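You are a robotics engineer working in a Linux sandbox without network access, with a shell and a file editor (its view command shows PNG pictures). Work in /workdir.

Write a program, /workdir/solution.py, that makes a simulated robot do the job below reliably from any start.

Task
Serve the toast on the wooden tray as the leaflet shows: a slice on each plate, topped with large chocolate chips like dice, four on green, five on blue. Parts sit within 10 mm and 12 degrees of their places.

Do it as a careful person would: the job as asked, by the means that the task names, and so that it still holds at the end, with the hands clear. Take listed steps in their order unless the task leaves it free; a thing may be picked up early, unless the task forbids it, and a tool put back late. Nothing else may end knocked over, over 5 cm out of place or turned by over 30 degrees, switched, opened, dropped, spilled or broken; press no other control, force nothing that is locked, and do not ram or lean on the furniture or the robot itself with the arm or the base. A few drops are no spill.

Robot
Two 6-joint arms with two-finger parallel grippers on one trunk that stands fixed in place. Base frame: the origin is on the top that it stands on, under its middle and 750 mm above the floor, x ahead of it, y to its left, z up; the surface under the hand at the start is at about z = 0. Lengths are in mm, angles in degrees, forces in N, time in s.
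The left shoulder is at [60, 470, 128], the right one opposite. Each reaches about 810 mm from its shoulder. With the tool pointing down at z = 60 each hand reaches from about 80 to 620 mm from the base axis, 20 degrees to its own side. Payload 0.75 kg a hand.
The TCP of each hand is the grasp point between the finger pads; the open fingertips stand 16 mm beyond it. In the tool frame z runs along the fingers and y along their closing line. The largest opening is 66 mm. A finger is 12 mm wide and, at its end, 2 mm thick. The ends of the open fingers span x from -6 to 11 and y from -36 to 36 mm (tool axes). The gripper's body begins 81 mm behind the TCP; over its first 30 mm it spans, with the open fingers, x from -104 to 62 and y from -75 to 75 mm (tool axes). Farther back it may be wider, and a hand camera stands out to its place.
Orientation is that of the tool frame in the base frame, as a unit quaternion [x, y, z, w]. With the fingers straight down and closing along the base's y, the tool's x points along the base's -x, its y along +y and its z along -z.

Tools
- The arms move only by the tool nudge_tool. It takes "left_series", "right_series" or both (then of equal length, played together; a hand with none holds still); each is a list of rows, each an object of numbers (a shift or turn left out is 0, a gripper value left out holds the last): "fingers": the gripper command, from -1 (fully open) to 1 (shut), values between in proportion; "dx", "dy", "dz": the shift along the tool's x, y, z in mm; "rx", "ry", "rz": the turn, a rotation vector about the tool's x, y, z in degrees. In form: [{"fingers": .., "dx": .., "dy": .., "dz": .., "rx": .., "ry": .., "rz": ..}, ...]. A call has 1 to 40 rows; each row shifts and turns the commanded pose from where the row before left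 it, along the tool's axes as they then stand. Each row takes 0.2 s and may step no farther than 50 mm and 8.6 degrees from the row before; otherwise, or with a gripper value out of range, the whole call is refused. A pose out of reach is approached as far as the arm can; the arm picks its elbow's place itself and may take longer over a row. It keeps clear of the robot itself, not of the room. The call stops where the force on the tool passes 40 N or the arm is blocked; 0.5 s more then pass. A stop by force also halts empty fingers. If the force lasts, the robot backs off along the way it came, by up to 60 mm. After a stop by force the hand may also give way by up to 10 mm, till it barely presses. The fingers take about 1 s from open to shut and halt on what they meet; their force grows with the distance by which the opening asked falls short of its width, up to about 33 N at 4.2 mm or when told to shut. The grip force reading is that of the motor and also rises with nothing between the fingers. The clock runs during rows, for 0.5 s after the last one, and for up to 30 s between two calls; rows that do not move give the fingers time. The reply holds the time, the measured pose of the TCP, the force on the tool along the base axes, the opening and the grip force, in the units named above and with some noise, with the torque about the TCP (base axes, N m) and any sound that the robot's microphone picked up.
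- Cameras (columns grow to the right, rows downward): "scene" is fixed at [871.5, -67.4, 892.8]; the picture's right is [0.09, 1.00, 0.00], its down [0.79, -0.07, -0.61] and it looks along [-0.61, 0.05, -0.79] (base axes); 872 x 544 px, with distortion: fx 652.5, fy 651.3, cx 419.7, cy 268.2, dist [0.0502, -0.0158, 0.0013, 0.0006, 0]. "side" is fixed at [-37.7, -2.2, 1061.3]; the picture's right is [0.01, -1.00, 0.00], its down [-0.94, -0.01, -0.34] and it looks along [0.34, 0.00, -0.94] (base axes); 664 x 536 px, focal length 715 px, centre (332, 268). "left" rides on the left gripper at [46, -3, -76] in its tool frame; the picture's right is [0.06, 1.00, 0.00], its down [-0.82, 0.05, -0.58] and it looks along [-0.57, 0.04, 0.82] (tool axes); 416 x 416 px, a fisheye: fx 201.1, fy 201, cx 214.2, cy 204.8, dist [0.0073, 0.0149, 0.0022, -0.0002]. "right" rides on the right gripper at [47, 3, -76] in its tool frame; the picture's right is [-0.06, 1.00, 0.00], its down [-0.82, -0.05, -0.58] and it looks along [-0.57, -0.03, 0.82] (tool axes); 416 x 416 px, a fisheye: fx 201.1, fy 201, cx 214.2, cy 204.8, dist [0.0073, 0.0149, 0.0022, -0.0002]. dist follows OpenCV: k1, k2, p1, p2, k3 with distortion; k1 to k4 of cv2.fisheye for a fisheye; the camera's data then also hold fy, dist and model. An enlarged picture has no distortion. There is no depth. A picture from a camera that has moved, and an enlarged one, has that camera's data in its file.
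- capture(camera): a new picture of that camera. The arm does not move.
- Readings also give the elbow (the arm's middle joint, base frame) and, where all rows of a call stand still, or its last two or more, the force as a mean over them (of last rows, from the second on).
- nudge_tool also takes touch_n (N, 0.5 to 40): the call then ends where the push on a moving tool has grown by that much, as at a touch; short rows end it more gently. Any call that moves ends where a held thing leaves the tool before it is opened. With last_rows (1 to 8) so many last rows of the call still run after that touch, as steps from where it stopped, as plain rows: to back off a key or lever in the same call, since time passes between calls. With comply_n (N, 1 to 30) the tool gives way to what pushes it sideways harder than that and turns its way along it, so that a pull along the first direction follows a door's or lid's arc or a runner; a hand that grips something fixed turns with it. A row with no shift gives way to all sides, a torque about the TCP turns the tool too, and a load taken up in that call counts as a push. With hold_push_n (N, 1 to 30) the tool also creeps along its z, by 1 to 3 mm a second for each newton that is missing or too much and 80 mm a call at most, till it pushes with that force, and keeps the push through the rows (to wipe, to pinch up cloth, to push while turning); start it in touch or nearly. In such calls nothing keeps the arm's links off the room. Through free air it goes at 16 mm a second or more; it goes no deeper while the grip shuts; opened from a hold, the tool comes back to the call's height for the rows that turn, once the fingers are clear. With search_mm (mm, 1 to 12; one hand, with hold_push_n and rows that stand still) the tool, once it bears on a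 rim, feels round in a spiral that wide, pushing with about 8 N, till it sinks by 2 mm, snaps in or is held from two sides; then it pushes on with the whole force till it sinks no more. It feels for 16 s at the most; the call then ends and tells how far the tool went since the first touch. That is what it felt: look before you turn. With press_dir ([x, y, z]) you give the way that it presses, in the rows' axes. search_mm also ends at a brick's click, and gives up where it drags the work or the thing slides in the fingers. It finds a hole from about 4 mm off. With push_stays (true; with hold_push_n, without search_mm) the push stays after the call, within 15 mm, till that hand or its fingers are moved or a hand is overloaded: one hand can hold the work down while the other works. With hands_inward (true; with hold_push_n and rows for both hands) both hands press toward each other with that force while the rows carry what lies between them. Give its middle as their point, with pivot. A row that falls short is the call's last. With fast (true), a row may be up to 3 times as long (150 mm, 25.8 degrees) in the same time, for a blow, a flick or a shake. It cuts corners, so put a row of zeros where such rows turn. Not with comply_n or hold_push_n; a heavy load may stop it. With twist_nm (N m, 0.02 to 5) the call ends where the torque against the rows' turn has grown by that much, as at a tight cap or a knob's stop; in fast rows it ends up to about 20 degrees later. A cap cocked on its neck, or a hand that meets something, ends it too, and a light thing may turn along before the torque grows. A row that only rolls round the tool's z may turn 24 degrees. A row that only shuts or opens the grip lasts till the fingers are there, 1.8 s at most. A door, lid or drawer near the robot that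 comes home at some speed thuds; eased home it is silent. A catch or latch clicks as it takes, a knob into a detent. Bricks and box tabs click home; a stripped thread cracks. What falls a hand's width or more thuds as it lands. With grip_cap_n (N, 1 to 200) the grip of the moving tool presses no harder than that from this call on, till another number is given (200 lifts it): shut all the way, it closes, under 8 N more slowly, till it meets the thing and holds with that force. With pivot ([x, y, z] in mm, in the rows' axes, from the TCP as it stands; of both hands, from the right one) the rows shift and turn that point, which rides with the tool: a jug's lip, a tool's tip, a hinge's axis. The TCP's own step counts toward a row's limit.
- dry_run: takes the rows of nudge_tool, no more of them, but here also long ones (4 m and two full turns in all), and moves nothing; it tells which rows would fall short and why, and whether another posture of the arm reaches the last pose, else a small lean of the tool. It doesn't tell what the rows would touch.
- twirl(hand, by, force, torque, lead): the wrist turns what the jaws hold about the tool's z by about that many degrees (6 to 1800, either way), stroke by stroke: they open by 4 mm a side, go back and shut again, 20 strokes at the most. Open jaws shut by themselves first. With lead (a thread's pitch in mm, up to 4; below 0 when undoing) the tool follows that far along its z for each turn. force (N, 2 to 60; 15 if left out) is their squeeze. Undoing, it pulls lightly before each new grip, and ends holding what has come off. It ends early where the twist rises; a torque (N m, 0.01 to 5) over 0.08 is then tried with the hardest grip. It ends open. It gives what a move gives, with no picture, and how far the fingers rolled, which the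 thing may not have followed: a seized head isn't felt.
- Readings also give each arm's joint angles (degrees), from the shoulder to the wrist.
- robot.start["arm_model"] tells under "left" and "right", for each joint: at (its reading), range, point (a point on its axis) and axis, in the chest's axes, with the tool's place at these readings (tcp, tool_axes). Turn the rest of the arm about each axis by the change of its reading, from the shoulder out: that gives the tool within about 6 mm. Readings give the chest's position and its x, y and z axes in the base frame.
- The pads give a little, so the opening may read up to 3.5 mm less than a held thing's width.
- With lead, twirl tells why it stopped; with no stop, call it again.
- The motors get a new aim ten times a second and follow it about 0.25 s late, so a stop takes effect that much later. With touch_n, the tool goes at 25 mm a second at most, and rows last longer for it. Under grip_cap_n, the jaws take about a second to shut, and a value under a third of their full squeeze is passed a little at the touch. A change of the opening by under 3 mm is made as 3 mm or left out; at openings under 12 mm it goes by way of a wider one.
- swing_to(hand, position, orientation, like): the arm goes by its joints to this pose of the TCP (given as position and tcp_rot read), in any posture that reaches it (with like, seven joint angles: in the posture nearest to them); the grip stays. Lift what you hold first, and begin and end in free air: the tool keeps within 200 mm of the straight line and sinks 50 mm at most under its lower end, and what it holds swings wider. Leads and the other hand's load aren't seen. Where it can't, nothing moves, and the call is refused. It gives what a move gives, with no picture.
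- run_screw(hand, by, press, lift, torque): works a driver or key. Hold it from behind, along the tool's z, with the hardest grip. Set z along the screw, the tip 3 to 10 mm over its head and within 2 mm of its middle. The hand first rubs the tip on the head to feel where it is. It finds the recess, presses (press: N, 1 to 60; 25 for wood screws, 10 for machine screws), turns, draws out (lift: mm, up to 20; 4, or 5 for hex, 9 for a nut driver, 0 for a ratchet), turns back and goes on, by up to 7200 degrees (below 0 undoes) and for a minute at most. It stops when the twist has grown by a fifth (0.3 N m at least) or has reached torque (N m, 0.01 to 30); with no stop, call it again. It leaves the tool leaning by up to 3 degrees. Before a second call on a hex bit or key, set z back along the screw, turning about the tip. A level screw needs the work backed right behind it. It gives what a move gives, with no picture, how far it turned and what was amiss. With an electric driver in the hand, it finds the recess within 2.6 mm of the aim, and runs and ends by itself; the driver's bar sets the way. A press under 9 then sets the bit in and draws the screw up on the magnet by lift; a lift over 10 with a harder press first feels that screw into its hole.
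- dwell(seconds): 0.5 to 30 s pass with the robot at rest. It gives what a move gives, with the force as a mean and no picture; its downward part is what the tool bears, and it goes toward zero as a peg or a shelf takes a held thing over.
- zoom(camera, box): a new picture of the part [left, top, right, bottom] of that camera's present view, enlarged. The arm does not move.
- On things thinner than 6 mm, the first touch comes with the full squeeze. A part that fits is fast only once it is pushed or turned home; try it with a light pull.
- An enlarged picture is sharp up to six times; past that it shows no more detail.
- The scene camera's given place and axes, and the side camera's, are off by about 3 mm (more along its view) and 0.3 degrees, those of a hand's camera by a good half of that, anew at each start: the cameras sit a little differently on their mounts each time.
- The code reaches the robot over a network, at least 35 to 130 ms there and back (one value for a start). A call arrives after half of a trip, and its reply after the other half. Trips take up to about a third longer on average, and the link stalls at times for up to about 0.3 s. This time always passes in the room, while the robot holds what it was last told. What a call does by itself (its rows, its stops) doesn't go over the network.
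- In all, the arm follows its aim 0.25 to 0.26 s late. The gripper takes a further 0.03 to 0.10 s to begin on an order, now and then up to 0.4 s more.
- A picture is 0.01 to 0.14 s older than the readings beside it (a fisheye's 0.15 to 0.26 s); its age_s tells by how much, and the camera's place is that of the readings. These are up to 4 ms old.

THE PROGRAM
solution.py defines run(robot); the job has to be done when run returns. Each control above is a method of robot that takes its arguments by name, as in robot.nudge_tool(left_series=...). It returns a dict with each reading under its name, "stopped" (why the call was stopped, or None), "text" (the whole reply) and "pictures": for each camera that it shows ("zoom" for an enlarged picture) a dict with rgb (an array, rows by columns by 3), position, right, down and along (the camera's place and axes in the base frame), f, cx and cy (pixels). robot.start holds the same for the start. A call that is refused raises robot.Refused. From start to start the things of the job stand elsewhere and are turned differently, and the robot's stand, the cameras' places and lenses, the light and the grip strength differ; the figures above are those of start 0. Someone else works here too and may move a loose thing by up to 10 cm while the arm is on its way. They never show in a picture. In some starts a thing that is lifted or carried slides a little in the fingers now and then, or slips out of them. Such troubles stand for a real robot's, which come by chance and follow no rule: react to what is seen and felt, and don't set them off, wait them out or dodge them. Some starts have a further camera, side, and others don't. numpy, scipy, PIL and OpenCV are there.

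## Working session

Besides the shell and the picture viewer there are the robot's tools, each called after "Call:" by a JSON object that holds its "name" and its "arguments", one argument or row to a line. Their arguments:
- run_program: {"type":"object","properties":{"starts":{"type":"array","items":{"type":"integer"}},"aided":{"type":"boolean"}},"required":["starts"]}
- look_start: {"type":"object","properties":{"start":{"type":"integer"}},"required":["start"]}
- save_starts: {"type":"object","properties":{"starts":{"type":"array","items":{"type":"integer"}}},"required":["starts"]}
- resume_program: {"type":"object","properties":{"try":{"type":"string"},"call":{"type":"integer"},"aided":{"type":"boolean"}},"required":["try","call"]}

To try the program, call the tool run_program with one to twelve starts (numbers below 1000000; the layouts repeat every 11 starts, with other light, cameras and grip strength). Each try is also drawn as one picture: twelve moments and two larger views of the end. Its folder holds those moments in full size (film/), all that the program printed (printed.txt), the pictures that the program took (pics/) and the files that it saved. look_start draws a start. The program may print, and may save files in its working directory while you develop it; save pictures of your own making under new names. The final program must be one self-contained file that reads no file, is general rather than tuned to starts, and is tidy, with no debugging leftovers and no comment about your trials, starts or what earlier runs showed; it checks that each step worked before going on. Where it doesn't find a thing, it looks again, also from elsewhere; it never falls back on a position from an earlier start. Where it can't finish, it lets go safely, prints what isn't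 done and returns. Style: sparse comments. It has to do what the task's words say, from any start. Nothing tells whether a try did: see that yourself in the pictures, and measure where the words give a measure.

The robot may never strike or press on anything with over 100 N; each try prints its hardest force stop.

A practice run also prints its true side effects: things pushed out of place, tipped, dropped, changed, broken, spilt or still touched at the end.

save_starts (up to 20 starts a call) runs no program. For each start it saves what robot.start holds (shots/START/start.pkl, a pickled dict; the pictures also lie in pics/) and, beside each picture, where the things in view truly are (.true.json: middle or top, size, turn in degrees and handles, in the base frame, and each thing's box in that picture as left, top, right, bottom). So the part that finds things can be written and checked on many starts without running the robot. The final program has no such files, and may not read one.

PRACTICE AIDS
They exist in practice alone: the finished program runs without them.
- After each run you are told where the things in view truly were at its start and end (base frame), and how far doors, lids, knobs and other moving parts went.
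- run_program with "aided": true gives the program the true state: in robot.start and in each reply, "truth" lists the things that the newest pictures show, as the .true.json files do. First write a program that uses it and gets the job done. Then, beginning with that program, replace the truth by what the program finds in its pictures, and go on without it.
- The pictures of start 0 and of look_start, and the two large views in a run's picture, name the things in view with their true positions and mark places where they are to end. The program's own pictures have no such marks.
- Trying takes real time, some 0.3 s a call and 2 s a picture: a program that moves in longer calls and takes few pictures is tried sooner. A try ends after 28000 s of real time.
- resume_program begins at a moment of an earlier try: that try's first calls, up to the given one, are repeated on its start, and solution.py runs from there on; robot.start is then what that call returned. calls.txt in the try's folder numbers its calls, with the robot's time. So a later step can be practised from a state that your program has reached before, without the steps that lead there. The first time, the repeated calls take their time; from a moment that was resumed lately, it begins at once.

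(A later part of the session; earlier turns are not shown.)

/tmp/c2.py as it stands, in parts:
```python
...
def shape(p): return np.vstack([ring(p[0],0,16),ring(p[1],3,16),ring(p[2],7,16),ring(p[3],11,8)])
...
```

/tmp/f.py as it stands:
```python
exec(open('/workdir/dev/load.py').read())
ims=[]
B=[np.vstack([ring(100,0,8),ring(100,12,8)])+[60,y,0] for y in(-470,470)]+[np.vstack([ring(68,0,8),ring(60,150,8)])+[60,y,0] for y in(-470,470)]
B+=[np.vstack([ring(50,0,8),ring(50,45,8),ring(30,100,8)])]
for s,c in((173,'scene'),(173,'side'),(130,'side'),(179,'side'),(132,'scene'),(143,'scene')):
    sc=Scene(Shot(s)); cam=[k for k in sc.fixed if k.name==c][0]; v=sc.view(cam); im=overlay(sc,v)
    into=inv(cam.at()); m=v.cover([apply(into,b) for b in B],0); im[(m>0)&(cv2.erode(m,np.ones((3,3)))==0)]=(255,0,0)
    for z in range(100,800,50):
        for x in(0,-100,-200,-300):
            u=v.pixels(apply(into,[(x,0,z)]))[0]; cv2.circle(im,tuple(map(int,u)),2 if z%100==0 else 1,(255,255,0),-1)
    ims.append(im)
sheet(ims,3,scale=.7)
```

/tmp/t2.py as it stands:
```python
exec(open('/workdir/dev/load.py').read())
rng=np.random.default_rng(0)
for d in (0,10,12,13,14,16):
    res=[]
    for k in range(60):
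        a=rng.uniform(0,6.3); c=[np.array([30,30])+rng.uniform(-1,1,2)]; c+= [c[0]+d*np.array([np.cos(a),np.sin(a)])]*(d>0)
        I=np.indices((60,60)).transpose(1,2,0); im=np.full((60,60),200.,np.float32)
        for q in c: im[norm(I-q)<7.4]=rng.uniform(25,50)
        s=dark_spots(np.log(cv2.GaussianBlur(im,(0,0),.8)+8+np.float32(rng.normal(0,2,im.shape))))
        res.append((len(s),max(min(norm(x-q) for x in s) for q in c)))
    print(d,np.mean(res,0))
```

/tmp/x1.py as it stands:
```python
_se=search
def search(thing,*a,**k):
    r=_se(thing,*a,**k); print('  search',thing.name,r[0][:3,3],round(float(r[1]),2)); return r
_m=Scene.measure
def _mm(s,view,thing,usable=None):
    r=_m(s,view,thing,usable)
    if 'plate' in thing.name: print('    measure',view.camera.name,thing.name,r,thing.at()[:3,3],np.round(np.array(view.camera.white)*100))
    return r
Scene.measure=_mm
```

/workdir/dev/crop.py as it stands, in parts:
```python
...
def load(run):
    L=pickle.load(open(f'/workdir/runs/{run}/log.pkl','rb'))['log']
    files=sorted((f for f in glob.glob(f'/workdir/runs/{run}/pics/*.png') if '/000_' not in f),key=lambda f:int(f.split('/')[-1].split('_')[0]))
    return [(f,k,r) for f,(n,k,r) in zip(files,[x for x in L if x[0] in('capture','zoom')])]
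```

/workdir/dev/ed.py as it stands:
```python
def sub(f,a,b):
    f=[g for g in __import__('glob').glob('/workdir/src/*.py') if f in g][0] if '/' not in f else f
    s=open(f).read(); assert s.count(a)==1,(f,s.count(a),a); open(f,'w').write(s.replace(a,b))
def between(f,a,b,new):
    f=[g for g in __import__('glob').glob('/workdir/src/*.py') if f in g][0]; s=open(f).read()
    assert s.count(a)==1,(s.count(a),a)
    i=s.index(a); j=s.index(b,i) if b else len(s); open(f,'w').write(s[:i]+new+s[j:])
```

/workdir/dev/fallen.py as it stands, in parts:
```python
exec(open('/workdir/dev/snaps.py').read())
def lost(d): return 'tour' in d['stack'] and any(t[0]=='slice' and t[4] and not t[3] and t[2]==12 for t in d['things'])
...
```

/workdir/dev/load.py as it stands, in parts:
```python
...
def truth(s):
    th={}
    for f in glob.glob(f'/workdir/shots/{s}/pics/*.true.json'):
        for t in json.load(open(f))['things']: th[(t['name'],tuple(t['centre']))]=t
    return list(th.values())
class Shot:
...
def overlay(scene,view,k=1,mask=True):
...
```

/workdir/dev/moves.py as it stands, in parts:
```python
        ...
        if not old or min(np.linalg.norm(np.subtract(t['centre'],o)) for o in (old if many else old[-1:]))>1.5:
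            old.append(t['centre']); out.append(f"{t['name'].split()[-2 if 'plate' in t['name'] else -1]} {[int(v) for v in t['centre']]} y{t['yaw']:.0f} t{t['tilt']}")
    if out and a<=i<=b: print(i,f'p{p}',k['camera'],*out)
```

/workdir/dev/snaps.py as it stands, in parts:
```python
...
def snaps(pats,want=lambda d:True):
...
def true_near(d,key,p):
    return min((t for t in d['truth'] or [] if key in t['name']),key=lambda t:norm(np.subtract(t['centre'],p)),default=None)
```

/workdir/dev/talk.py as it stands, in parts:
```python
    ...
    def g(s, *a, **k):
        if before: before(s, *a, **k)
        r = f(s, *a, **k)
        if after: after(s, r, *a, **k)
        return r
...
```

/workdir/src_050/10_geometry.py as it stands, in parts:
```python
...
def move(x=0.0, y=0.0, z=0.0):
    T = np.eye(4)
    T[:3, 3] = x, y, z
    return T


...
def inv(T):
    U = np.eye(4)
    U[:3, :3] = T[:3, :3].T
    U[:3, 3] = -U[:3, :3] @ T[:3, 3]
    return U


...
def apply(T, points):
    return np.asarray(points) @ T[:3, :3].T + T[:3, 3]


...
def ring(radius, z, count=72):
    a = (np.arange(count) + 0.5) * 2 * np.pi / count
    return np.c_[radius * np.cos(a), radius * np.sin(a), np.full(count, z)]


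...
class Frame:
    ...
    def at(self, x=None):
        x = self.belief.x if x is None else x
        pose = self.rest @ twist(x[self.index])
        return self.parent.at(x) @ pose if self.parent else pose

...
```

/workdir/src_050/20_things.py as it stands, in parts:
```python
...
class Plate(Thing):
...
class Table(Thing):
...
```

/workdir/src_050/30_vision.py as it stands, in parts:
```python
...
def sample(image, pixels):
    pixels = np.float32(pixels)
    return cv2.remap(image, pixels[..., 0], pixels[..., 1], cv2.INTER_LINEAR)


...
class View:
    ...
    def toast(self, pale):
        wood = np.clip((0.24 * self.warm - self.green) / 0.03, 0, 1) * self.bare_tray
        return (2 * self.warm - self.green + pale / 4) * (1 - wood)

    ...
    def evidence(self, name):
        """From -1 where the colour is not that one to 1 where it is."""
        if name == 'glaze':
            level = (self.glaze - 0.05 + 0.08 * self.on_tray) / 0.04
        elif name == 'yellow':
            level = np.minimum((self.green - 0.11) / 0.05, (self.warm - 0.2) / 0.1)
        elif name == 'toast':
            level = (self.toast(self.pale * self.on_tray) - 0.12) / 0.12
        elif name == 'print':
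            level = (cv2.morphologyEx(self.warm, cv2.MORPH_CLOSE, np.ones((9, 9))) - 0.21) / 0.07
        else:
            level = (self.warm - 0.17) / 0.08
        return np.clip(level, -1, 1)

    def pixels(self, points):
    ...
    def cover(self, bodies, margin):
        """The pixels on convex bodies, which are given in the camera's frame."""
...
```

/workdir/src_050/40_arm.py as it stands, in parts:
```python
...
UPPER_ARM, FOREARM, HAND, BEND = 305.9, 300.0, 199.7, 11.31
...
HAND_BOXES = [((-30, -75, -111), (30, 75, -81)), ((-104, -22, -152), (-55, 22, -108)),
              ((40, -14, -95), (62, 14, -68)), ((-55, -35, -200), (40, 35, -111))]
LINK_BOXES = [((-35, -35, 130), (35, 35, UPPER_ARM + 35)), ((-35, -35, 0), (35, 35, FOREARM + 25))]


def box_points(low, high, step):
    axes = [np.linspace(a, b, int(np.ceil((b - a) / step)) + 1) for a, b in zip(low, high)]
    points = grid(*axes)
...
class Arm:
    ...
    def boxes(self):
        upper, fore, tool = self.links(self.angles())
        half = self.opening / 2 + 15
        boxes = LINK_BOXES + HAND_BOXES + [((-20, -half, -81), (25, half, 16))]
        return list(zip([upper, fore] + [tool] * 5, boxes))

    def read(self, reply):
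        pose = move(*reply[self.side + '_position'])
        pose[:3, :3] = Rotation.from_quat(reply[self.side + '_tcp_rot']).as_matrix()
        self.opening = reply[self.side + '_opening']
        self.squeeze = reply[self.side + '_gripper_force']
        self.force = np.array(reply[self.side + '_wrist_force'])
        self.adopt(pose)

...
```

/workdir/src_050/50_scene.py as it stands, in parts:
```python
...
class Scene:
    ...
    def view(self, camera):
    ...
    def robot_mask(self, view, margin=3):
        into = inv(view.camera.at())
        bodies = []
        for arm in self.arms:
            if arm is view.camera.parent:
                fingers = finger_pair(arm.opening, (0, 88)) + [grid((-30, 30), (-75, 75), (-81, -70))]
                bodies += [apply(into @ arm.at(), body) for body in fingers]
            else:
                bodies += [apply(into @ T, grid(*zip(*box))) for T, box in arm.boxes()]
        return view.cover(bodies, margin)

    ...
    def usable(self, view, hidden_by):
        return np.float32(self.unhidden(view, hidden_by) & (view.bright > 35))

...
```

View /workdir/pics/m.png

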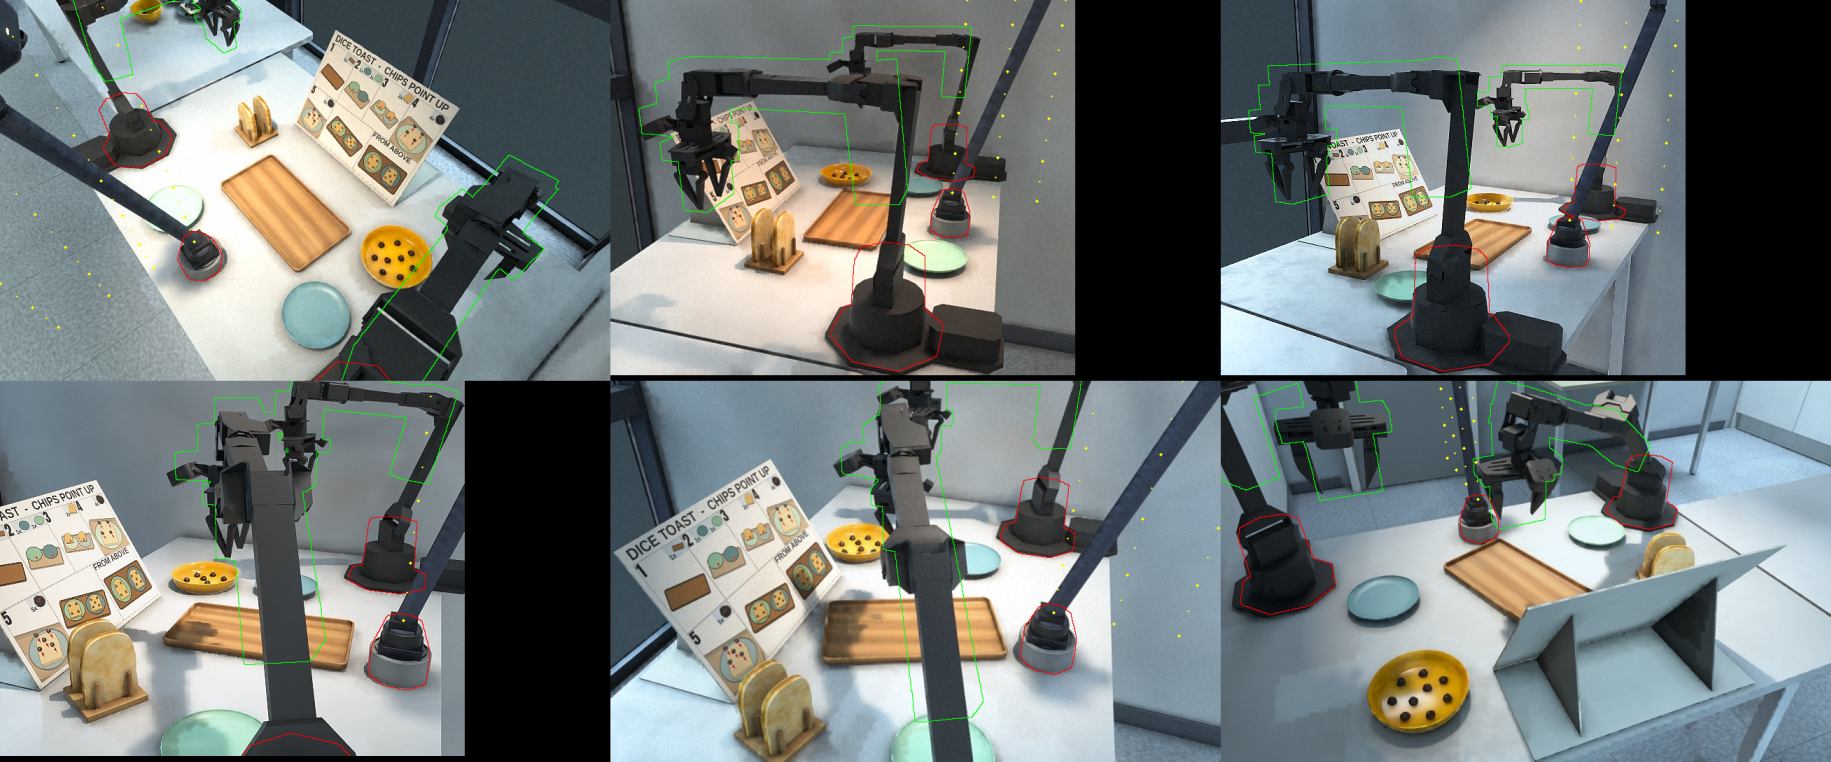

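```bash
cd /workdir && python3 - <<'E'
exec(open('/workdir/dev/ed.py').read())
sub('40_',"""LINK_BOXES = [((-35, -35, 130), (35, 35, UPPER_ARM + 35)), ((-35, -35, 0), (35, 35, FOREARM + 25))]
""","""LINK_BOXES = [((-35, -35, 130), (35, 35, UPPER_ARM + 35)), ((-35, -35, 0), (35, 35, FOREARM + 25))]
SHOULDER_BOX = ((-50, -45, -40), (35, 45, 130))
STANDS = [np.vstack([ring(85, 0, 8), ring(55, 130, 8)]) + [60, y, 0] for y in (-470, 470)]
STANDS += [np.vstack([ring(40, 0, 8) + [15, 0, 0], ring(20, 650, 8) - [170, 0, 0]])]
""")
sub('40_',"""        boxes = LINK_BOXES + HAND_BOXES + [((-20, -half, -81), (25, half, 16))]
        return list(zip([upper, fore] + [tool] * 5, boxes))""","""        boxes = [SHOULDER_BOX, *LINK_BOXES, *HAND_BOXES, ((-20, -half, -81), (25, half, 16))]
        return list(zip([upper, upper, fore] + [tool] * 5, boxes))""")
sub('50_',"""        bodies = []
        for arm in self.arms:
            if arm is view""","""        bodies = [apply(into, stand) for stand in STANDS]
        for arm in self.arms:
            if arm is view""")
sub('30_',"""            level = (self.glaze - 0.05 + 0.08 * self.on_tray) / 0.04
""","""            burnt_out = np.minimum(self.bright - 250, 0) / 15
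            level = np.maximum((self.glaze - 0.05 + 0.08 * self.on_tray) / 0.04, burnt_out)
""")
E
sed -i 's/^B+=.*/B=[]/' /tmp/f.py; sed -i 's/scale=.7/scale=.5/' /tmp/f.py; python3 /tmp/f.py; timeout 570 python3 dev/t2.py 100-199
```

```text
100 leaflet:1 s0.82 [-13.   8.] 8
107 green plate:0 s0.37 [2. 2.] 0
114 wooden tray:1 s0.52 [-1.  6.] -0
124 wooden toast stand:0 s0.29 [-6. -4.] -10
130 wooden tray:0 s0.44 [ -2. -19.] 2
132 wooden tray:0 s0.27 [0. 3.] -2 | blue plate:0 s0.07 [-1.  1.] 0
138 wooden toast stand:0 s0.79 [ 8. -7.] -26
140 green plate:1 s0.51 [1. 3.] 0
143 green plate:0 s0.36 [ 3. -5.] 0
144 green plate:1 s0.53 [-5.  0.] 0
155 leaflet:1 s0.84 [-8. -2.] 8
165 blue plate:1 s0.53 [4. 1.] 0
167 green plate:1 s0.48 [ 2. -2.] 0 | blue plate:0 s0.23 [ 0. -3.] 0
168 wooden tray:0 s0.44 [-10. -10.] -4 | green plate:0 s0.34 [-3.  4.] 0 | wooden toast stand:0 s0.98 [ -71. -324.] 32
173 green plate:1 s0.51 [1. 1.] 0
178 green plate:0 s0.29 [-2.  4.] 0
179 wooden toast stand:0 s1.00 [-1.  1.] 2
183 wooden toast stand:0 s0.57 [ 2. -5.] -18
184 green plate:0 s0.33 [-3. -3.] 0
186 blue plate:1 s0.50 [ 8. -2.] 0
187 green plate:0 s0.17 [8. 0.] 0
188 leaflet:1 s0.84 [-8.  3.] 8
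tray [27.2 68.8 81.4 87.9 94.8 97.2]
dish [63.8 69.6 81.4 87.9 93.8 94.3]
plate [ 6.7 33.7 71.8 85.1 97.5 98.2]
leaflet [57.9 69.9 79.9 83.8 92.6 93.4]
stand [29.  69.3 88.  95.4 99.5 99.7]
green plate [ 5.6  7.5 10.1 11.9 15.3 16.1]
blue plate [-6.4 -4.7 -2.5 -1.3  1.7  7.2]
```

View /workdir/pics/m.png

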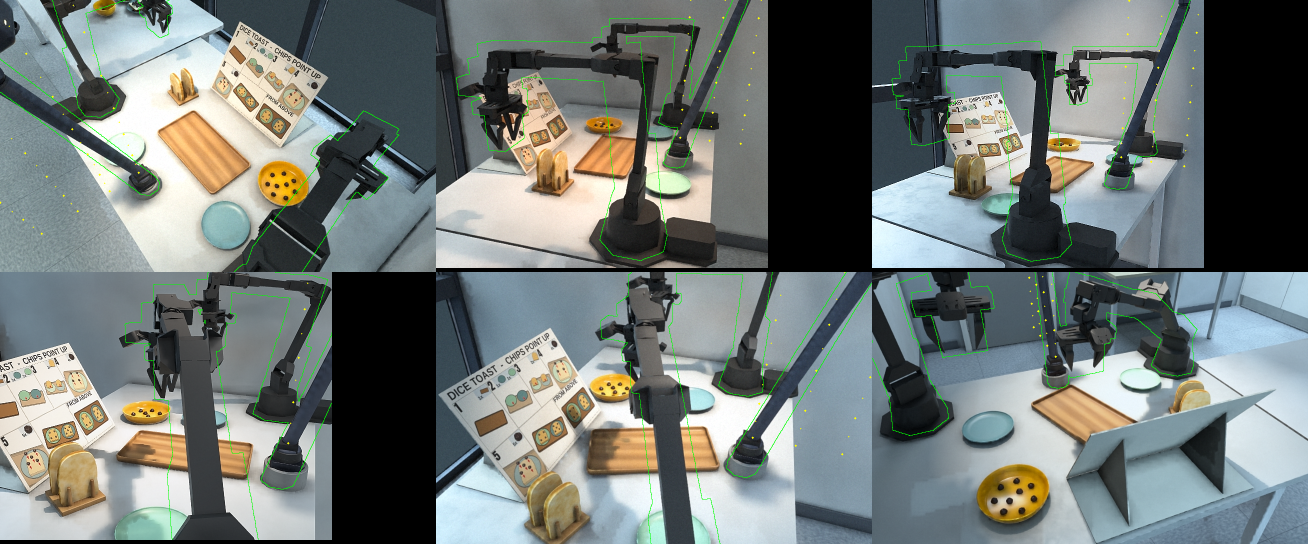

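```bash
cd /workdir && cat > /tmp/a.py <<'E'
exec(open('/workdir/dev/load.py').read())
R=[]
for s in range(100,200):
    sc=Scene(Shot(s)); tr=truth(s)
    for cam in sc.fixed+[a.camera for a in sc.arms]:
        v=sc.view(cam); us=sc.usable(v,[]); names=[t['name'] for t in json.load(open(f'/workdir/shots/{s}/pics/000_{cam.name}.true.json'))['things']]
        for t in tr:
            if 'plate' in t['name'] and t['name'] in names and not cam.parent:
                T=inv(cam.at())@move(*t['centre'][:2])
                px=v.pixels(apply(T,Plate.marks*[.9,.9,1]))[None]; u=sample(us,px)[0]>.99
                po=v.pixels(apply(T,ring(100,0)))[None]; uo=sample(us,po)[0]>.99
                if u.mean()>.5 and uo.any():
                    f=lambda m:np.median(sample(m,px)[0][u]); g=lambda m:np.median(sample(m,po)[0][uo])
                    R.append((s,cam.name,t['name'],*(round(100*float(x)) for x in(f(v.glaze),g(v.glaze),f(v.green),g(v.green),f(v.warm),g(v.warm),np.mean(sample(v.evidence('glaze'),px)[0][u]),np.mean(sample(v.evidence('glaze'),po)[0][uo]))),round(f(v.bright)),round(g(v.bright))))
print('glaze in/out green in/out warm in/out ev in/out bright')
for r in sorted(R,key=lambda r:r[9])[:16]: print(r)
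A=np.array([r[3:] for r in R]); print(np.percentile(A,[1,5,50,95,99],axis=0).round())
E
python3 /tmp/a.py
```

```text
glaze in/out green in/out warm in/out ev in/out bright
(132, 'side', 'blue plate', 1, 1, 1, 1, 0, 1, -75, -68, 195, 192)
(178, 'scene', 'green plate', 2, 4, 7, 3, 5, 5, -55, -46, 229, 223)
(107, 'scene', 'green plate', -3, -3, -3, -2, -1, 1, -32, -74, 136, 221)
(143, 'scene', 'green plate', -5, -10, 2, -1, 7, 9, -19, -54, 247, 239)
(168, 'scene', 'green plate', 3, 3, 3, 3, -4, -4, -9, -22, 176, 177)
(189, 'side', 'green plate', 4, -6, 6, -1, 2, 5, -2, -41, 246, 231)
(140, 'side', 'green plate', -4, -11, 4, -1, 8, 10, 3, -7, 254, 251)
(109, 'side', 'green plate', 3, -2, 3, -1, -3, 1, 8, 17, 255, 254)
(144, 'scene', 'green plate', 0, -6, 3, -1, 2, 5, 15, -36, 255, 252)
(170, 'side', 'green plate', 5, -4, 5, -2, 1, 3, 25, 3, 251, 249)
(105, 'scene', 'green plate', 6, -10, 11, -1, 5, 9, 31, -97, 242, 224)
(151, 'side', 'green plate', 5, 1, 4, 1, -5, -1, 33, 3, 255, 254)
(191, 'side', 'green plate', 6, -2, 8, 1, -1, 3, 37, 19, 254, 254)
(194, 'scene', 'green plate', 6, -5, 5, -1, -3, 3, 39, -17, 255, 253)
(114, 'side', 'green plate', 18, 2, 17, 2, -4, -1, 40, -33, 170, 145)
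(175, 'side', 'green plate', 6, 0, 6, 2, 0, 3, 40, 29, 255, 254)
[[   0.  -11.    3.   -2.  -18.   -7.  -16. -100.  119.  127.]
 [   6.   -9.    6.   -1.  -16.   -4.   42. -100.  141.  151.]
 [  14.   -1.   11.    0.   -7.    1.   99.  -75.  198.  201.]
 [  21.    2.   19.    2.    0.    8.  100.    8.  254.  252.]
 [  23.    5.   20.    6.    5.   10.  100.   23.  255.  254.]]
```

```bash
cd /workdir && python3 - <<'E'
exec(open('/workdir/dev/ed.py').read())
between('30_',"        rgb = cv2.GaussianBlur(np.float32(picture['rgb'])","    def toast(self","""        rgb = cv2.GaussianBlur(np.float32(picture['rgb']), (0, 0), 0.7)
        self.bright = rgb.max(2)
        self.pale = np.clip((rgb[..., 0] - 215) / 40, 0, 1)
        self.glare = np.float32(rgb.min(2) > 240)
        self.inside = np.zeros(self.bright.shape, np.uint8)
        self.inside[2:-2, 2:-2] = 1
        if picture.get('model') == 'fisheye':
            rows, columns = np.indices(self.bright.shape)
            far = np.hypot(columns - picture['cx'], rows - picture['cy']) > 1.07 * picture['f']
            self.inside[far] = 0
        log = np.log(rgb + 8)
        green = log[..., 1] - (log[..., 0] + log[..., 2]) / 2
        warm = (log[..., 0] - log[..., 2]) / 2
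        if camera.white is None:
            grey = (self.bright > 90) & (abs(green) < 0.1) & (abs(warm) < 0.25)
            likeness = grey * (1 + self.cover([apply(inv(camera.at()), Table.hulls[0])], 0))
            camera.white = [np.median(c[likeness == likeness.max()]) for c in (green, warm)]
        self.green = green - np.float32(camera.white[0])
        self.warm = warm - np.float32(camera.white[1])
        self.glaze = self.green - np.maximum(self.warm, self.warm / 4)
        self.on_tray = self.bare_tray = 0

""")
E
python3 /tmp/a.py | tail -16; timeout 570 python3 dev/t2.py 100-199
```

```text
(109, 'side', 'green plate', 5, 0, 4, 0, -4, -1, 20, 18, 255, 254)
(151, 'side', 'green plate', 4, -3, 4, 0, 0, 3, 24, -1, 255, 254)
(140, 'side', 'green plate', 5, -2, 5, 0, 0, 2, 29, 0, 254, 251)
(191, 'side', 'green plate', 7, -3, 9, 2, 0, 4, 39, 20, 254, 254)
(114, 'side', 'green plate', 19, 3, 18, 2, -5, -2, 43, -22, 170, 145)
(178, 'scene', 'green plate', 7, 6, 8, 4, 0, 0, 47, -7, 229, 223)
(175, 'side', 'green plate', 7, 2, 6, 2, -3, 0, 55, 29, 255, 254)
(196, 'side', 'green plate', 19, 2, 18, 2, -3, -2, 55, -47, 186, 156)
(132, 'side', 'green plate', 11, 1, 11, 1, -1, 0, 59, -46, 225, 189)
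(170, 'side', 'green plate', 8, 0, 7, 0, -2, 0, 59, 9, 251, 249)
(134, 'scene', 'blue plate', 7, -2, 6, 0, -7, 2, 61, -10, 249, 255)
[[   3.  -10.    3.   -2.  -19.  -10.    9. -100.  119.  127.]
 [   8.   -6.    7.   -1.  -16.   -5.   62. -100.  141.  151.]
 [  15.    0.   11.    0.   -9.    0.   99.  -68.  198.  201.]
 [  22.    3.   19.    2.   -2.    5.  100.    9.  254.  252.]
 [  24.    5.   20.    6.    0.    8.  100.   22.  255.  254.]]
100 leaflet:1 s0.82 [-8.  3.] 8
107 green plate:0 s0.39 [7. 2.] 0
114 wooden tray:1 s0.51 [-1.  6.] -0
124 wooden toast stand:0 s0.28 [-6. -4.] -10
129 blue plate:1 s0.48 [ 3. -8.] 0
130 wooden tray:0 s0.45 [ -2. -19.] 2
132 wooden tray:0 s0.27 [0. 3.] -2 | blue plate:0 s0.08 [-1.  1.] 0
138 wooden toast stand:0 s0.77 [ 8. -7.] -26
143 green plate:0 s0.39 [-2.  0.] 0
155 leaflet:1 s0.84 [-8. -2.] 8
167 green plate:0 s0.33 [-112.   29.] 0
168 wooden tray:0 s0.42 [-10. -10.] -4 | green plate:0 s0.43 [-3.  4.] 0 | wooden toast stand:0 s0.95 [ -66. -324.] 32
184 green plate:0 s0.32 [-3. -3.] 0
187 green plate:0 s0.18 [8. 0.] 0
188 leaflet:1 s0.84 [-8.  3.] 8
189 blue plate:1 s0.93 [12. -4.] 0
tray [27.1 69.8 81.5 87.9 93.8 96.9]
dish [64.8 70.2 81.7 88.3 93.9 94.4]
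plate [ 8.  38.8 77.5 88.2 98.2 98.6]
leaflet [56.8 72.4 82.4 85.3 92.3 93.8]
stand [27.6 64.7 86.4 94.  98.8 99.4]
green plate [ 4.8  7.   8.7 10.6 13.6 15. ]
blue plate [-7.3 -5.  -3.6 -2.6 -0.4  5.6]
```

```bash
cd /workdir && timeout 500 python3 dev/replay.py 050_start55 3,4,5,6 /tmp/x1.py 2>&1 | grep -v "search \(tray\|dish\|rack\)" | head -24; cat dev/mock.py dev/m1.py; cat runs/050_start64/diag.txt | cut -c1-220 | head -30
```

```text
  search green plate [ 200. -280.    0.] 0.85
    measure scene green plate True [ 198.9 -277.8    0.1] [2. 1.]
    measure side green plate None [ 198.9 -277.8    0.1] [ 4. -3.]
    measure left green plate True [ 198.7 -277.7   -0.1] [3. 1.]
    measure right green plate True [ 198.5 -278.8   -0.4] [ 4. -2.]
  search blue plate [115. 290.   0.] 0.43
    measure scene green plate True [ 198.2 -278.9   -0.3] [2. 1.]
    measure side green plate None [ 198.4 -279.1   -0.3] [ 4. -3.]
    measure left green plate True [ 198.7 -279.5   -0.3] [3. 1.]
    measure right green plate True [ 199.2 -279.3   -0.2] [ 4. -2.]
  search blue plate [120. 290.   0.] 0.67
    measure scene blue plate True [120.4 289.6   0.1] [2. 1.]
    measure side blue plate None [120.4 289.6   0.1] [ 4. -3.]
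    measure left blue plate None [120.4 289.6   0.1] [3. 1.]
    measure right blue plate None [120.4 289.6   0.1] [ 4. -2.]
  search leaflet [465.  80.   0.] 0.9
calls 21 pics 10 time 35.8
diverged at 19
"""kinematic mock: perfect beliefs, no pictures"""
exec(open('/workdir/dev/load.py').read())
def _follow(a,path,opening=None,**k):
    a.q=np.array(path[-1]); a.weight=torques(a.q); a.rows+=len(path)
    if opening is not None: a.opening=opening
    m=min(map(joint_room,path))
    if m<-5: print('   joint limit',a.side,round(m),a.q)
def _fingers(a,opening,force=None): a.opening=opening or {200:3,5:9}.get(force,14); a.squeeze=3
Arm.force=np.zeros(3); Arm.relax=lambda a:None; Arm.hold=lambda a:3; Arm.follow=_follow; Arm.fingers=_fingers; Arm.sync=lambda a:None; Arm.rows=0
Scene.look=lambda s,c:(None,{t:True for t in s.things})
LAY=[((255,17,22),(122,290),(201,-276),(373,320,-109),(482,-259),(473,85)),((281,12,83),(158,305),(148,-307),(377,327,-94),(531,-251),(473,142)),((287,28,177),(172,271),(150,-197),(400,239,-90),(497,-375),(538,-11)),((260,-45,4),(208,301),(278,-294),(426,239,-122),(478,-271),(545,60)),((273,-42,-170),(206,325),(242,-360),(424,167,-104),(457,-321),(522,0)),((269,9,-15),(179,287),(166,-261),(438,263,-106),(439,-389),(520,-14)),((274,-12,1),(163,277),(263,-298),(457,202,-94),(481,-380),(537,-28)),((286,20,174),(214,306),(147,-254),(403,265,-84),(448,-286),(527,82)),((245,0,-90),(18,178),(123,-274),(360,281,-94),(362,-290),(476,28)),((242,9,90),(222,350),(62,-269),(398,302,-85),(379,-348),(480,25)),((266,-14,21),(173,266),(243,-429),(433,266,-107),(501,-343),(535,15))]
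def world(n):
    j=Job(Shot(n)); L=LAY[n%11]
    for th,c,dy in zip((j.tray,j.plates['green'],j.plates['blue'],j.rack,j.dish,j.leaflet),L,(0,0,0,90,0,0)):
        th.put(move(*c[:2])@Rz((c+(0,))[2]+dy),np.zeros(6)); th.known=True
    for a in j.arms:
        (x,y,z),h,l=REST; a.follow([a.joints(aimed((x,y*a.sign,z),h,l))])
    return j
Arm.order=Arm.send=lambda *a,**k:None
exec(open('/workdir/dev/mock.py').read())
def _chips(s,view,surface):
    if surface is s.dish and not hasattr(s,'filled'):
        s.filled=1; surface.chips=[np.r_[47*np.cos(a),47*np.sin(a),4.2] for a in np.arange(7)*2*np.pi/7]+[np.r_[17,0,4.2],np.r_[-17,0,4.2]]
    if isinstance(surface,Slice) and s.chip.rest[2,3]>5 and not s.chip.held():
        p=apply(inv(surface.at())@s.chip.rest,TIP); p[2]=6; surface.chips.append(p)
Scene.chips_in=lambda s,v,t:([],None); Scene.sight_chips=_chips; Scene.sight_fingers=lambda s,v:None; Scene.view=lambda s,c:None; Hands.survey=lambda s:None
_c=Hands.carry
def carry(s,arm,places):
    r=_c(s,arm,places); p=[o for o in places if o.terms is r][0]
    print(f'{arm.side[0]}:{arm.load.name[:5]} {p.ease:.2f}', r if isinstance(r,tuple) else f'{180-tilt(r):.0f}',end=' | '); return r
Hands.carry=carry
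for n in (map(int,sys.argv[1:]) if sys.argv[1:] else range(11)):
    j=world(n); t0=time.time(); j.plates['green'].hues=[1]; j.plates['blue'].hues=[0]
    try: j.serve()
    except Trouble as e: print('FAIL',e)
    print(f'\n== {n} end {j.end} rows {j.left.rows+j.right.rows} {time.time()-t0:.1f}s')
l op 5.8/33.1 -> 3.1/33.0 h51 l44 open [ 0.4 -2.5] T [ 2. -0.] z5-24 y-105 t0 [46 p18] green [2.  0.6 0.2] T [ 2. -0.] z5-24 y-105 t0
r op 4.5/32.6 -> 2.8/32.7 h-130 l45 open [-0.5  1.6] T [-1.  0.] z5-24 y146 t0 [77 p26] blue [-1.8 -1.1  0.2] T [-1.  0.] z5-24 y146 t0
l op 11.6/1.8 -> 11.6/1.7 h-69 l47 [97 p29] refit blue plate 0.81->0.94
[109 p32] slice [  8.1  -2.7   0.8   3.2   1.9 -16.5] T [ 8.  -4.7] z16-30 y-17 t1
[120 p34] slice [  1.7  -2.2   1.3   0.4  -2.  -14.9] T [ 3.  -3.7] z16-30 y-15 t1
l op 5.5/32.9 open [-0.3 -3.4] T [ 2. -1.] z5-24 y-110 t0 open [1.1 0.7] T [-2. -0.] z5-24 y-109 t0 [153 p39] green [-1.4  1.   0.2] T [-2. -0.] z5-24 y-109 t0
[164 p41] slice [ 4.3  2.1  1.3  3.5  1.3 -7.2] T [4.  1.3] z16-30 y-7 t1
l op 11.8/1.7 -> 11.8/1.6 h-51 l52 [201 p47] refit blue plate 0.06->0.79
[201 p47] left misses ['slice']
[213 p48] refit slice 0.56->1.00
[216 p51] TROUBLE slice on the blue plate
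r op 5.1/32.8 [237 p54] refit slice 0.53->1.03
[253 p58] TROUBLE blue plate on the tray
[265 p60] slice [ 1.1  2.4  0.8  2.8 -2.1 -5.6] T [1.9 1.7] z16-30 y-5 t1
r op 15.0/6.0 -> 15.0/6.7 h-178 l24 [293 p64] chip m0.60 [1.8 3.6] T [1.4 4.2] z28-40 y9 t1
r op 16.1/7.2 -> 16.1/7.3 h135 l12 [314 p67] chip m0.40 [3.8 0.4] T [3.5 1.1] z30-41 y83 t1
r op 14.8/6.1 -> 14.8/6.3 h137 l24 [337 p70] refit rack 0.63->0.79
[337 p70] chip m0.43 [0.5 4.2] T [0.4 4.2] z28-40 y170 t1
r op 14.8/6.3 -> 14.8/6.4 h146 l0 [362 p73] refit rack 0.66->0.84
[362 p73] chip m0.15 [-1.2  1. ] T [-1.6  2. ] z30-41 y174 t1
r op 16.2/7.5 -> 16.2/7.9 h-134 l0 [384 p76] chip m0.20 [0.1 1.5] T [-0.   1.4] z29-41 y-154 t1
r op 14.7/6.2 -> 14.7/6.2 h-135 l0 [409 p79] chip m0.40 [1.7 1.5] T [1.5 2. ] z29-41 y-122 t1
r op 15.6/6.5 -> 15.6/6.5 h123 l0 [430 p82] chip m0.32 [ 3.  -0.8] T [ 3.5 -0.1] z30-41 y83 t1
r op 15.1/6.4 -> 15.1/6.4 h-42 l0 [454 p85] chip m0.51 [-0.7  4.9] T [-0.6  4. ] z29-40 y-58 t1
r op 15.0/6.5 -> 15.0/6.4 h103 l0 [475 p88] chip m0.30 [-2.   2.3] T [-1.5  1.8] z29-40 y3 t1
[487 p92] examine [] true []
[499 p96] examine [] true []
```

```bash
cd /workdir && cat > /tmp/a.py <<'E'
exec(open('/workdir/dev/snaps.py').read())
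run,a,b=sys.argv[1],*map(int,sys.argv[2].split('-')); show=list(map(int,sys.argv[3].split(','))) if sys.argv[3:] else []
ims=[]
for j,v,d in snaps(run,lambda d:a<=d['n']<=b):
    out=[]
    for th,key in [(j.tray,'tray')]+[(p,n) for n,p in j.plates.items()]+[(t,'slice') for t in j.served.values()]:
        c=apply(th.at(),(0,2.7*(key=='slice'),0)); t=true_near(d,key,c)
        if t: out.append(f"{key} {np.array(t['centre']).round()}"+(f" y{t['yaw']:.0f} t{t['tilt']}" if key=='slice' else '')+f" e{(c-t['centre'])[:2].round()}")
    print(d['n'],d['call'],d['cam'],[s for s in d['stack'] if s not in('look','confirm','see','attempt','work','serve','run')][-1],' | '.join(out))
    if d['n'] in show: im=overlay(j,v); cv2.putText(im,str(d['n']),(4,16),0,.55,(255,255,0),2); ims.append(cv2.resize(im,(int(im.shape[1]*416/im.shape[0]),416)))
if ims: cv2.imwrite('/workdir/pics/m.png',np.hstack(ims)[...,::-1])
E
cp /tmp/a.py dev/story.py; python3 dev/story.py 050_start64 27-60 29,32,44,47
```

```text
27 82 left pick_slice tray [242.   9.   9.] e[-3. -3.] | green [242.  88.  15.] e[-2. -3.] | blue [242. -71.  15.] e[-4. -2.]
28 85 left pick_slice tray [242.   9.   9.] e[-3. -3.] | green [242.  88.  15.] e[-2. -3.] | blue [242. -71.  15.] e[-4. -2.]
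29 97 left lay_slice tray [242.   9.   9.] e[-3. -3.] | green [242.  88.  15.] e[-2. -3.] | blue [242. -71.  15.] e[-4. -2.] | slice [219.  88.  99.] y-90 t45 e[-3. -3.]
30 98 scene lay_slice tray [242.   9.   9.] e[-3. -3.] | green [242.  88.  15.] e[-2. -3.] | blue [242. -71.  15.] e[-4. -5.] | slice [219.  88.  99.] y-90 t45 e[-3. -4.]
31 99 side lay_slice tray [242.   9.   9.] e[-3. -3.] | green [242.  88.  15.] e[-2. -2.] | blue [242. -71.  15.] e[-3. -3.] | slice [219.  88.  99.] y-90 t45 e[-1. -3.]
32 109 left inspect tray [242.   9.   9.] e[-3. -3.] | green [234.  87.  15.] e[ 6. -1.] | blue [242. -71.  15.] e[-3. -3.] | slice [240.  82.  23.] y-107 t1 e[2. 4.]
33 112 right push_slice tray [242.   9.   9.] e[-3. -3.] | green [234.  87.  15.] e[-2. -4.] | blue [242. -71.  15.] e[-3. -3.] | slice [240.  82.  23.] y-107 t1 e[-1. -4.]
34 120 right inspect tray [242.   9.   9.] e[-3. -3.] | green [234.  87.  15.] e[-3. -3.] | blue [242. -71.  15.] e[-3. -3.] | slice [241.  87.  23.] y-105 t1 e[-4. -4.]
35 123 left grip_plate tray [242.   9.   9.] e[-3. -3.] | green [234.  87.  15.] e[-3. -3.] | blue [242. -71.  15.] e[-3. -2.] | slice [241.  87.  23.] y-105 t1 e[-2. -2.]
36 127 left grip_plate tray [242.   9.   9.] e[-3. -3.] | green [234.  87.  15.] e[-3. -3.] | blue [242. -71.  15.] e[-3. -2.] | slice [241.  87.  23.] y-105 t1 e[-3. -3.]
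37 139 left seat_plate tray [242.   9.   9.] e[-3. -3.] | green [241.  88.  15.] e[-3. -1.] | blue [242. -71.  15.] e[-3. -2.] | slice [248.  88.  23.] y-105 t1 e[-10.  -4.]
38 149 left seat_plate tray [242.   9.   9.] e[-3. -3.] | green [242.  92.  15.] e[-3. -5.] | blue [242. -71.  15.] e[-3. -2.] | slice [249.  93.  23.] y-105 t1 e[-4. -9.]
39 153 left seat_plate tray [242.  13.   9.] e[-3. -7.] | green [242.  96.  15.] e[-2. -8.] | blue [242. -67.  15.] e[-3. -6.] | slice [249.  97.  23.] y-104 t1 e[ -2. -12.]
40 156 left push_slice tray [242.  13.   9.] e[-3. -7.] | green [242.  96.  15.] e[-2. -7.] | blue [242. -67.  15.] e[-3. -6.] | slice [249.  97.  23.] y-104 t1 e[-2. -8.]
41 164 left inspect tray [242.  13.   9.] e[-3. -7.] | green [242.  96.  15.] e[-3. -7.] | blue [242. -67.  15.] e[-3. -6.] | slice [246.  90.  23.] y-97 t1 e[-3. -1.]
42 169 left pick_slice tray [242.  13.   9.] e[-3. -7.] | green [242.  96.  15.] e[-2. -7.] | blue [242. -67.  15.] e[-3. -6.] | slice [246.  90.  23.] y-97 t1 e[-3. -7.]
43 172 left pick_slice tray [242.  13.   9.] e[-3. -7.] | green [242.  96.  15.] e[-2. -7.] | blue [242. -67.  15.] e[-3. -6.] | slice [246.  90.  23.] y-97 t1 e[-3. -7.]
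44 189 left lay_slice tray [242.  13.   9.] e[-3. -7.] | green [242.  96.  15.] e[-3. -6.] | blue [242. -67.  15.] e[-3. -6.] | slice [246.  90.  23.] y-97 t1 e[-3. -7.] | slice [218. -72.  93.] y-90 t46 e[-5. -3.]
45 190 scene lay_slice tray [242.  13.   9.] e[-3. -7.] | green [242.  96.  15.] e[-2. -6.] | blue [242. -67.  15.] e[-3. -6.] | slice [246.  90.  23.] y-97 t1 e[-3. -7.] | slice [218. -72.  93.] y-90 t46 e[-4. -5.]
46 191 side lay_slice tray [242.  13.   9.] e[-3. -2.] | green [242.  96.  15.] e[-3. -2.] | blue [242. -67.  15.] e[-3. -2.] | slice [246.  90.  23.] y-97 t1 e[-3. -2.] | slice [218. -72.  93.] y-90 t46 e[-2. -3.]
47 201 left inspect tray [237.  14.   9.] e[ 2. -3.] | green [239.  97.  15.] e[ 1. -3.] | blue [217. -62.  15.] e[22. -7.] | slice [243.  91.  23.] y-98 t1 e[ 1. -3.] | slice [182. -53.  68.] y-108 t65 e[ 60. -16.]
48 213 scene tour tray [235.  15.   9.] e[ 4. -4.] | green [238.  97.  15.] e[ 2. -3.] | blue [216. -60.  15.] e[ 3. -5.] | slice [242.  91.  23.] y-98 t1 e[ 2. -3.] | slice [224. -62.  23.] y-104 t1 e[17. -7.]
49 214 side tour tray [235.  15.   9.] e[-2. -3.] | green [238.  97.  15.] e[-2. -1.] | blue [216. -60.  15.] e[-3. -2.] | slice [242.  91.  23.] y-98 t1 e[-2. -2.] | slice [224. -62.  23.] y-104 t1 e[-1. -3.]
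50 215 left tour tray [235.  15.   9.] e[-2. -3.] | green [238.  97.  15.] e[-2. -1.] | blue [216. -60.  15.] e[-3. -2.] | slice [242.  91.  23.] y-98 t1 e[-2. -2.] | slice [224. -62.  23.] y-104 t1 e[-1. -3.]
51 216 right tour tray [235.  15.   9.] e[-2. -3.] | green [238.  97.  15.] e[-2. -1.] | blue [216. -60.  15.] e[-4. -2.] | slice [242.  91.  23.] y-98 t1 e[-2. -2.] | slice [224. -62.  23.] y-104 t1 e[-1. -3.]
52 220 right grip_plate tray [235.  15.   9.] e[-2. -3.] | green [238.  97.  15.] e[-2. -2.] | blue [216. -60.  15.] e[-4. -3.] | slice [242.  91.  23.] y-98 t1 e[-2. -2.] | slice [224. -62.  23.] y-104 t1 e[-1. -3.]
53 224 right grip_plate tray [235.  15.   9.] e[-2. -3.] | green [238.  97.  15.] e[-2. -2.] | blue [216. -60.  15.] e[-3. -3.] | slice [242.  91.  23.] y-98 t1 e[-2. -2.] | slice [224. -62.  23.] y-104 t1 e[-1. -3.]
54 237 right seat_plate tray [235.  15.   9.] e[-2. -3.] | green [238.  97.  15.] e[-2. -2.] | blue [233. -65.  15.] e[-2. -4.] | slice [242.  91.  23.] y-98 t1 e[-2. -2.] | slice [242. -68.  23.] y-103 t1 e[-19.   3.]
55 250 scene tour tray [236.  11.   9.] e[-3.  1.] | green [239.  93.  15.] e[-3.  2.] | blue [234. -69.  15.] e[-3.  1.] | slice [243.  87.  23.] y-98 t1 e[-3.  2.] | slice [242. -72.  23.] y-103 t1 e[-4.  4.]
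56 251 side tour tray [236.  11.   9.] e[-2. -3.] | green [239.  93.  15.] e[-2. -2.] | blue [234. -69.  15.] e[-2. -3.] | slice [243.  87.  23.] y-98 t1 e[-2. -2.] | slice [242. -72.  23.] y-103 t1 e[-1. -3.]
57 252 left tour tray [236.  11.   9.] e[-3. -3.] | green [239.  93.  15.] e[-2. -2.] | blue [234. -69.  15.] e[-2. -3.] | slice [243.  87.  23.] y-98 t1 e[-2. -2.] | slice [242. -72.  23.] y-103 t1 e[-1. -3.]
58 253 right tour tray [236.  11.   9.] e[-3. -3.] | green [239.  93.  15.] e[-2. -2.] | blue [234. -69.  15.] e[-2. -3.] | slice [243.  87.  23.] y-98 t1 e[-2. -2.] | slice [242. -72.  23.] y-103 t1 e[-1. -3.]
59 257 right push_slice tray [236.  11.   9.] e[-3. -3.] | green [239.  93.  15.] e[-2. -2.] | blue [234. -69.  15.] e[-2. -3.] | slice [243.  87.  23.] y-98 t1 e[-2. -2.] | slice [242. -72.  23.] y-103 t1 e[-1. -3.]
60 265 right inspect tray [236.  11.   9.] e[-2. -3.] | green [239.  93.  15.] e[-2. -2.] | blue [231. -71.  15.] e[ 1. -1.] | slice [243.  87.  23.] y-98 t1 e[-2. -2.] | slice [239. -72.  23.] y-96 t1 e[-2. -1.]
```

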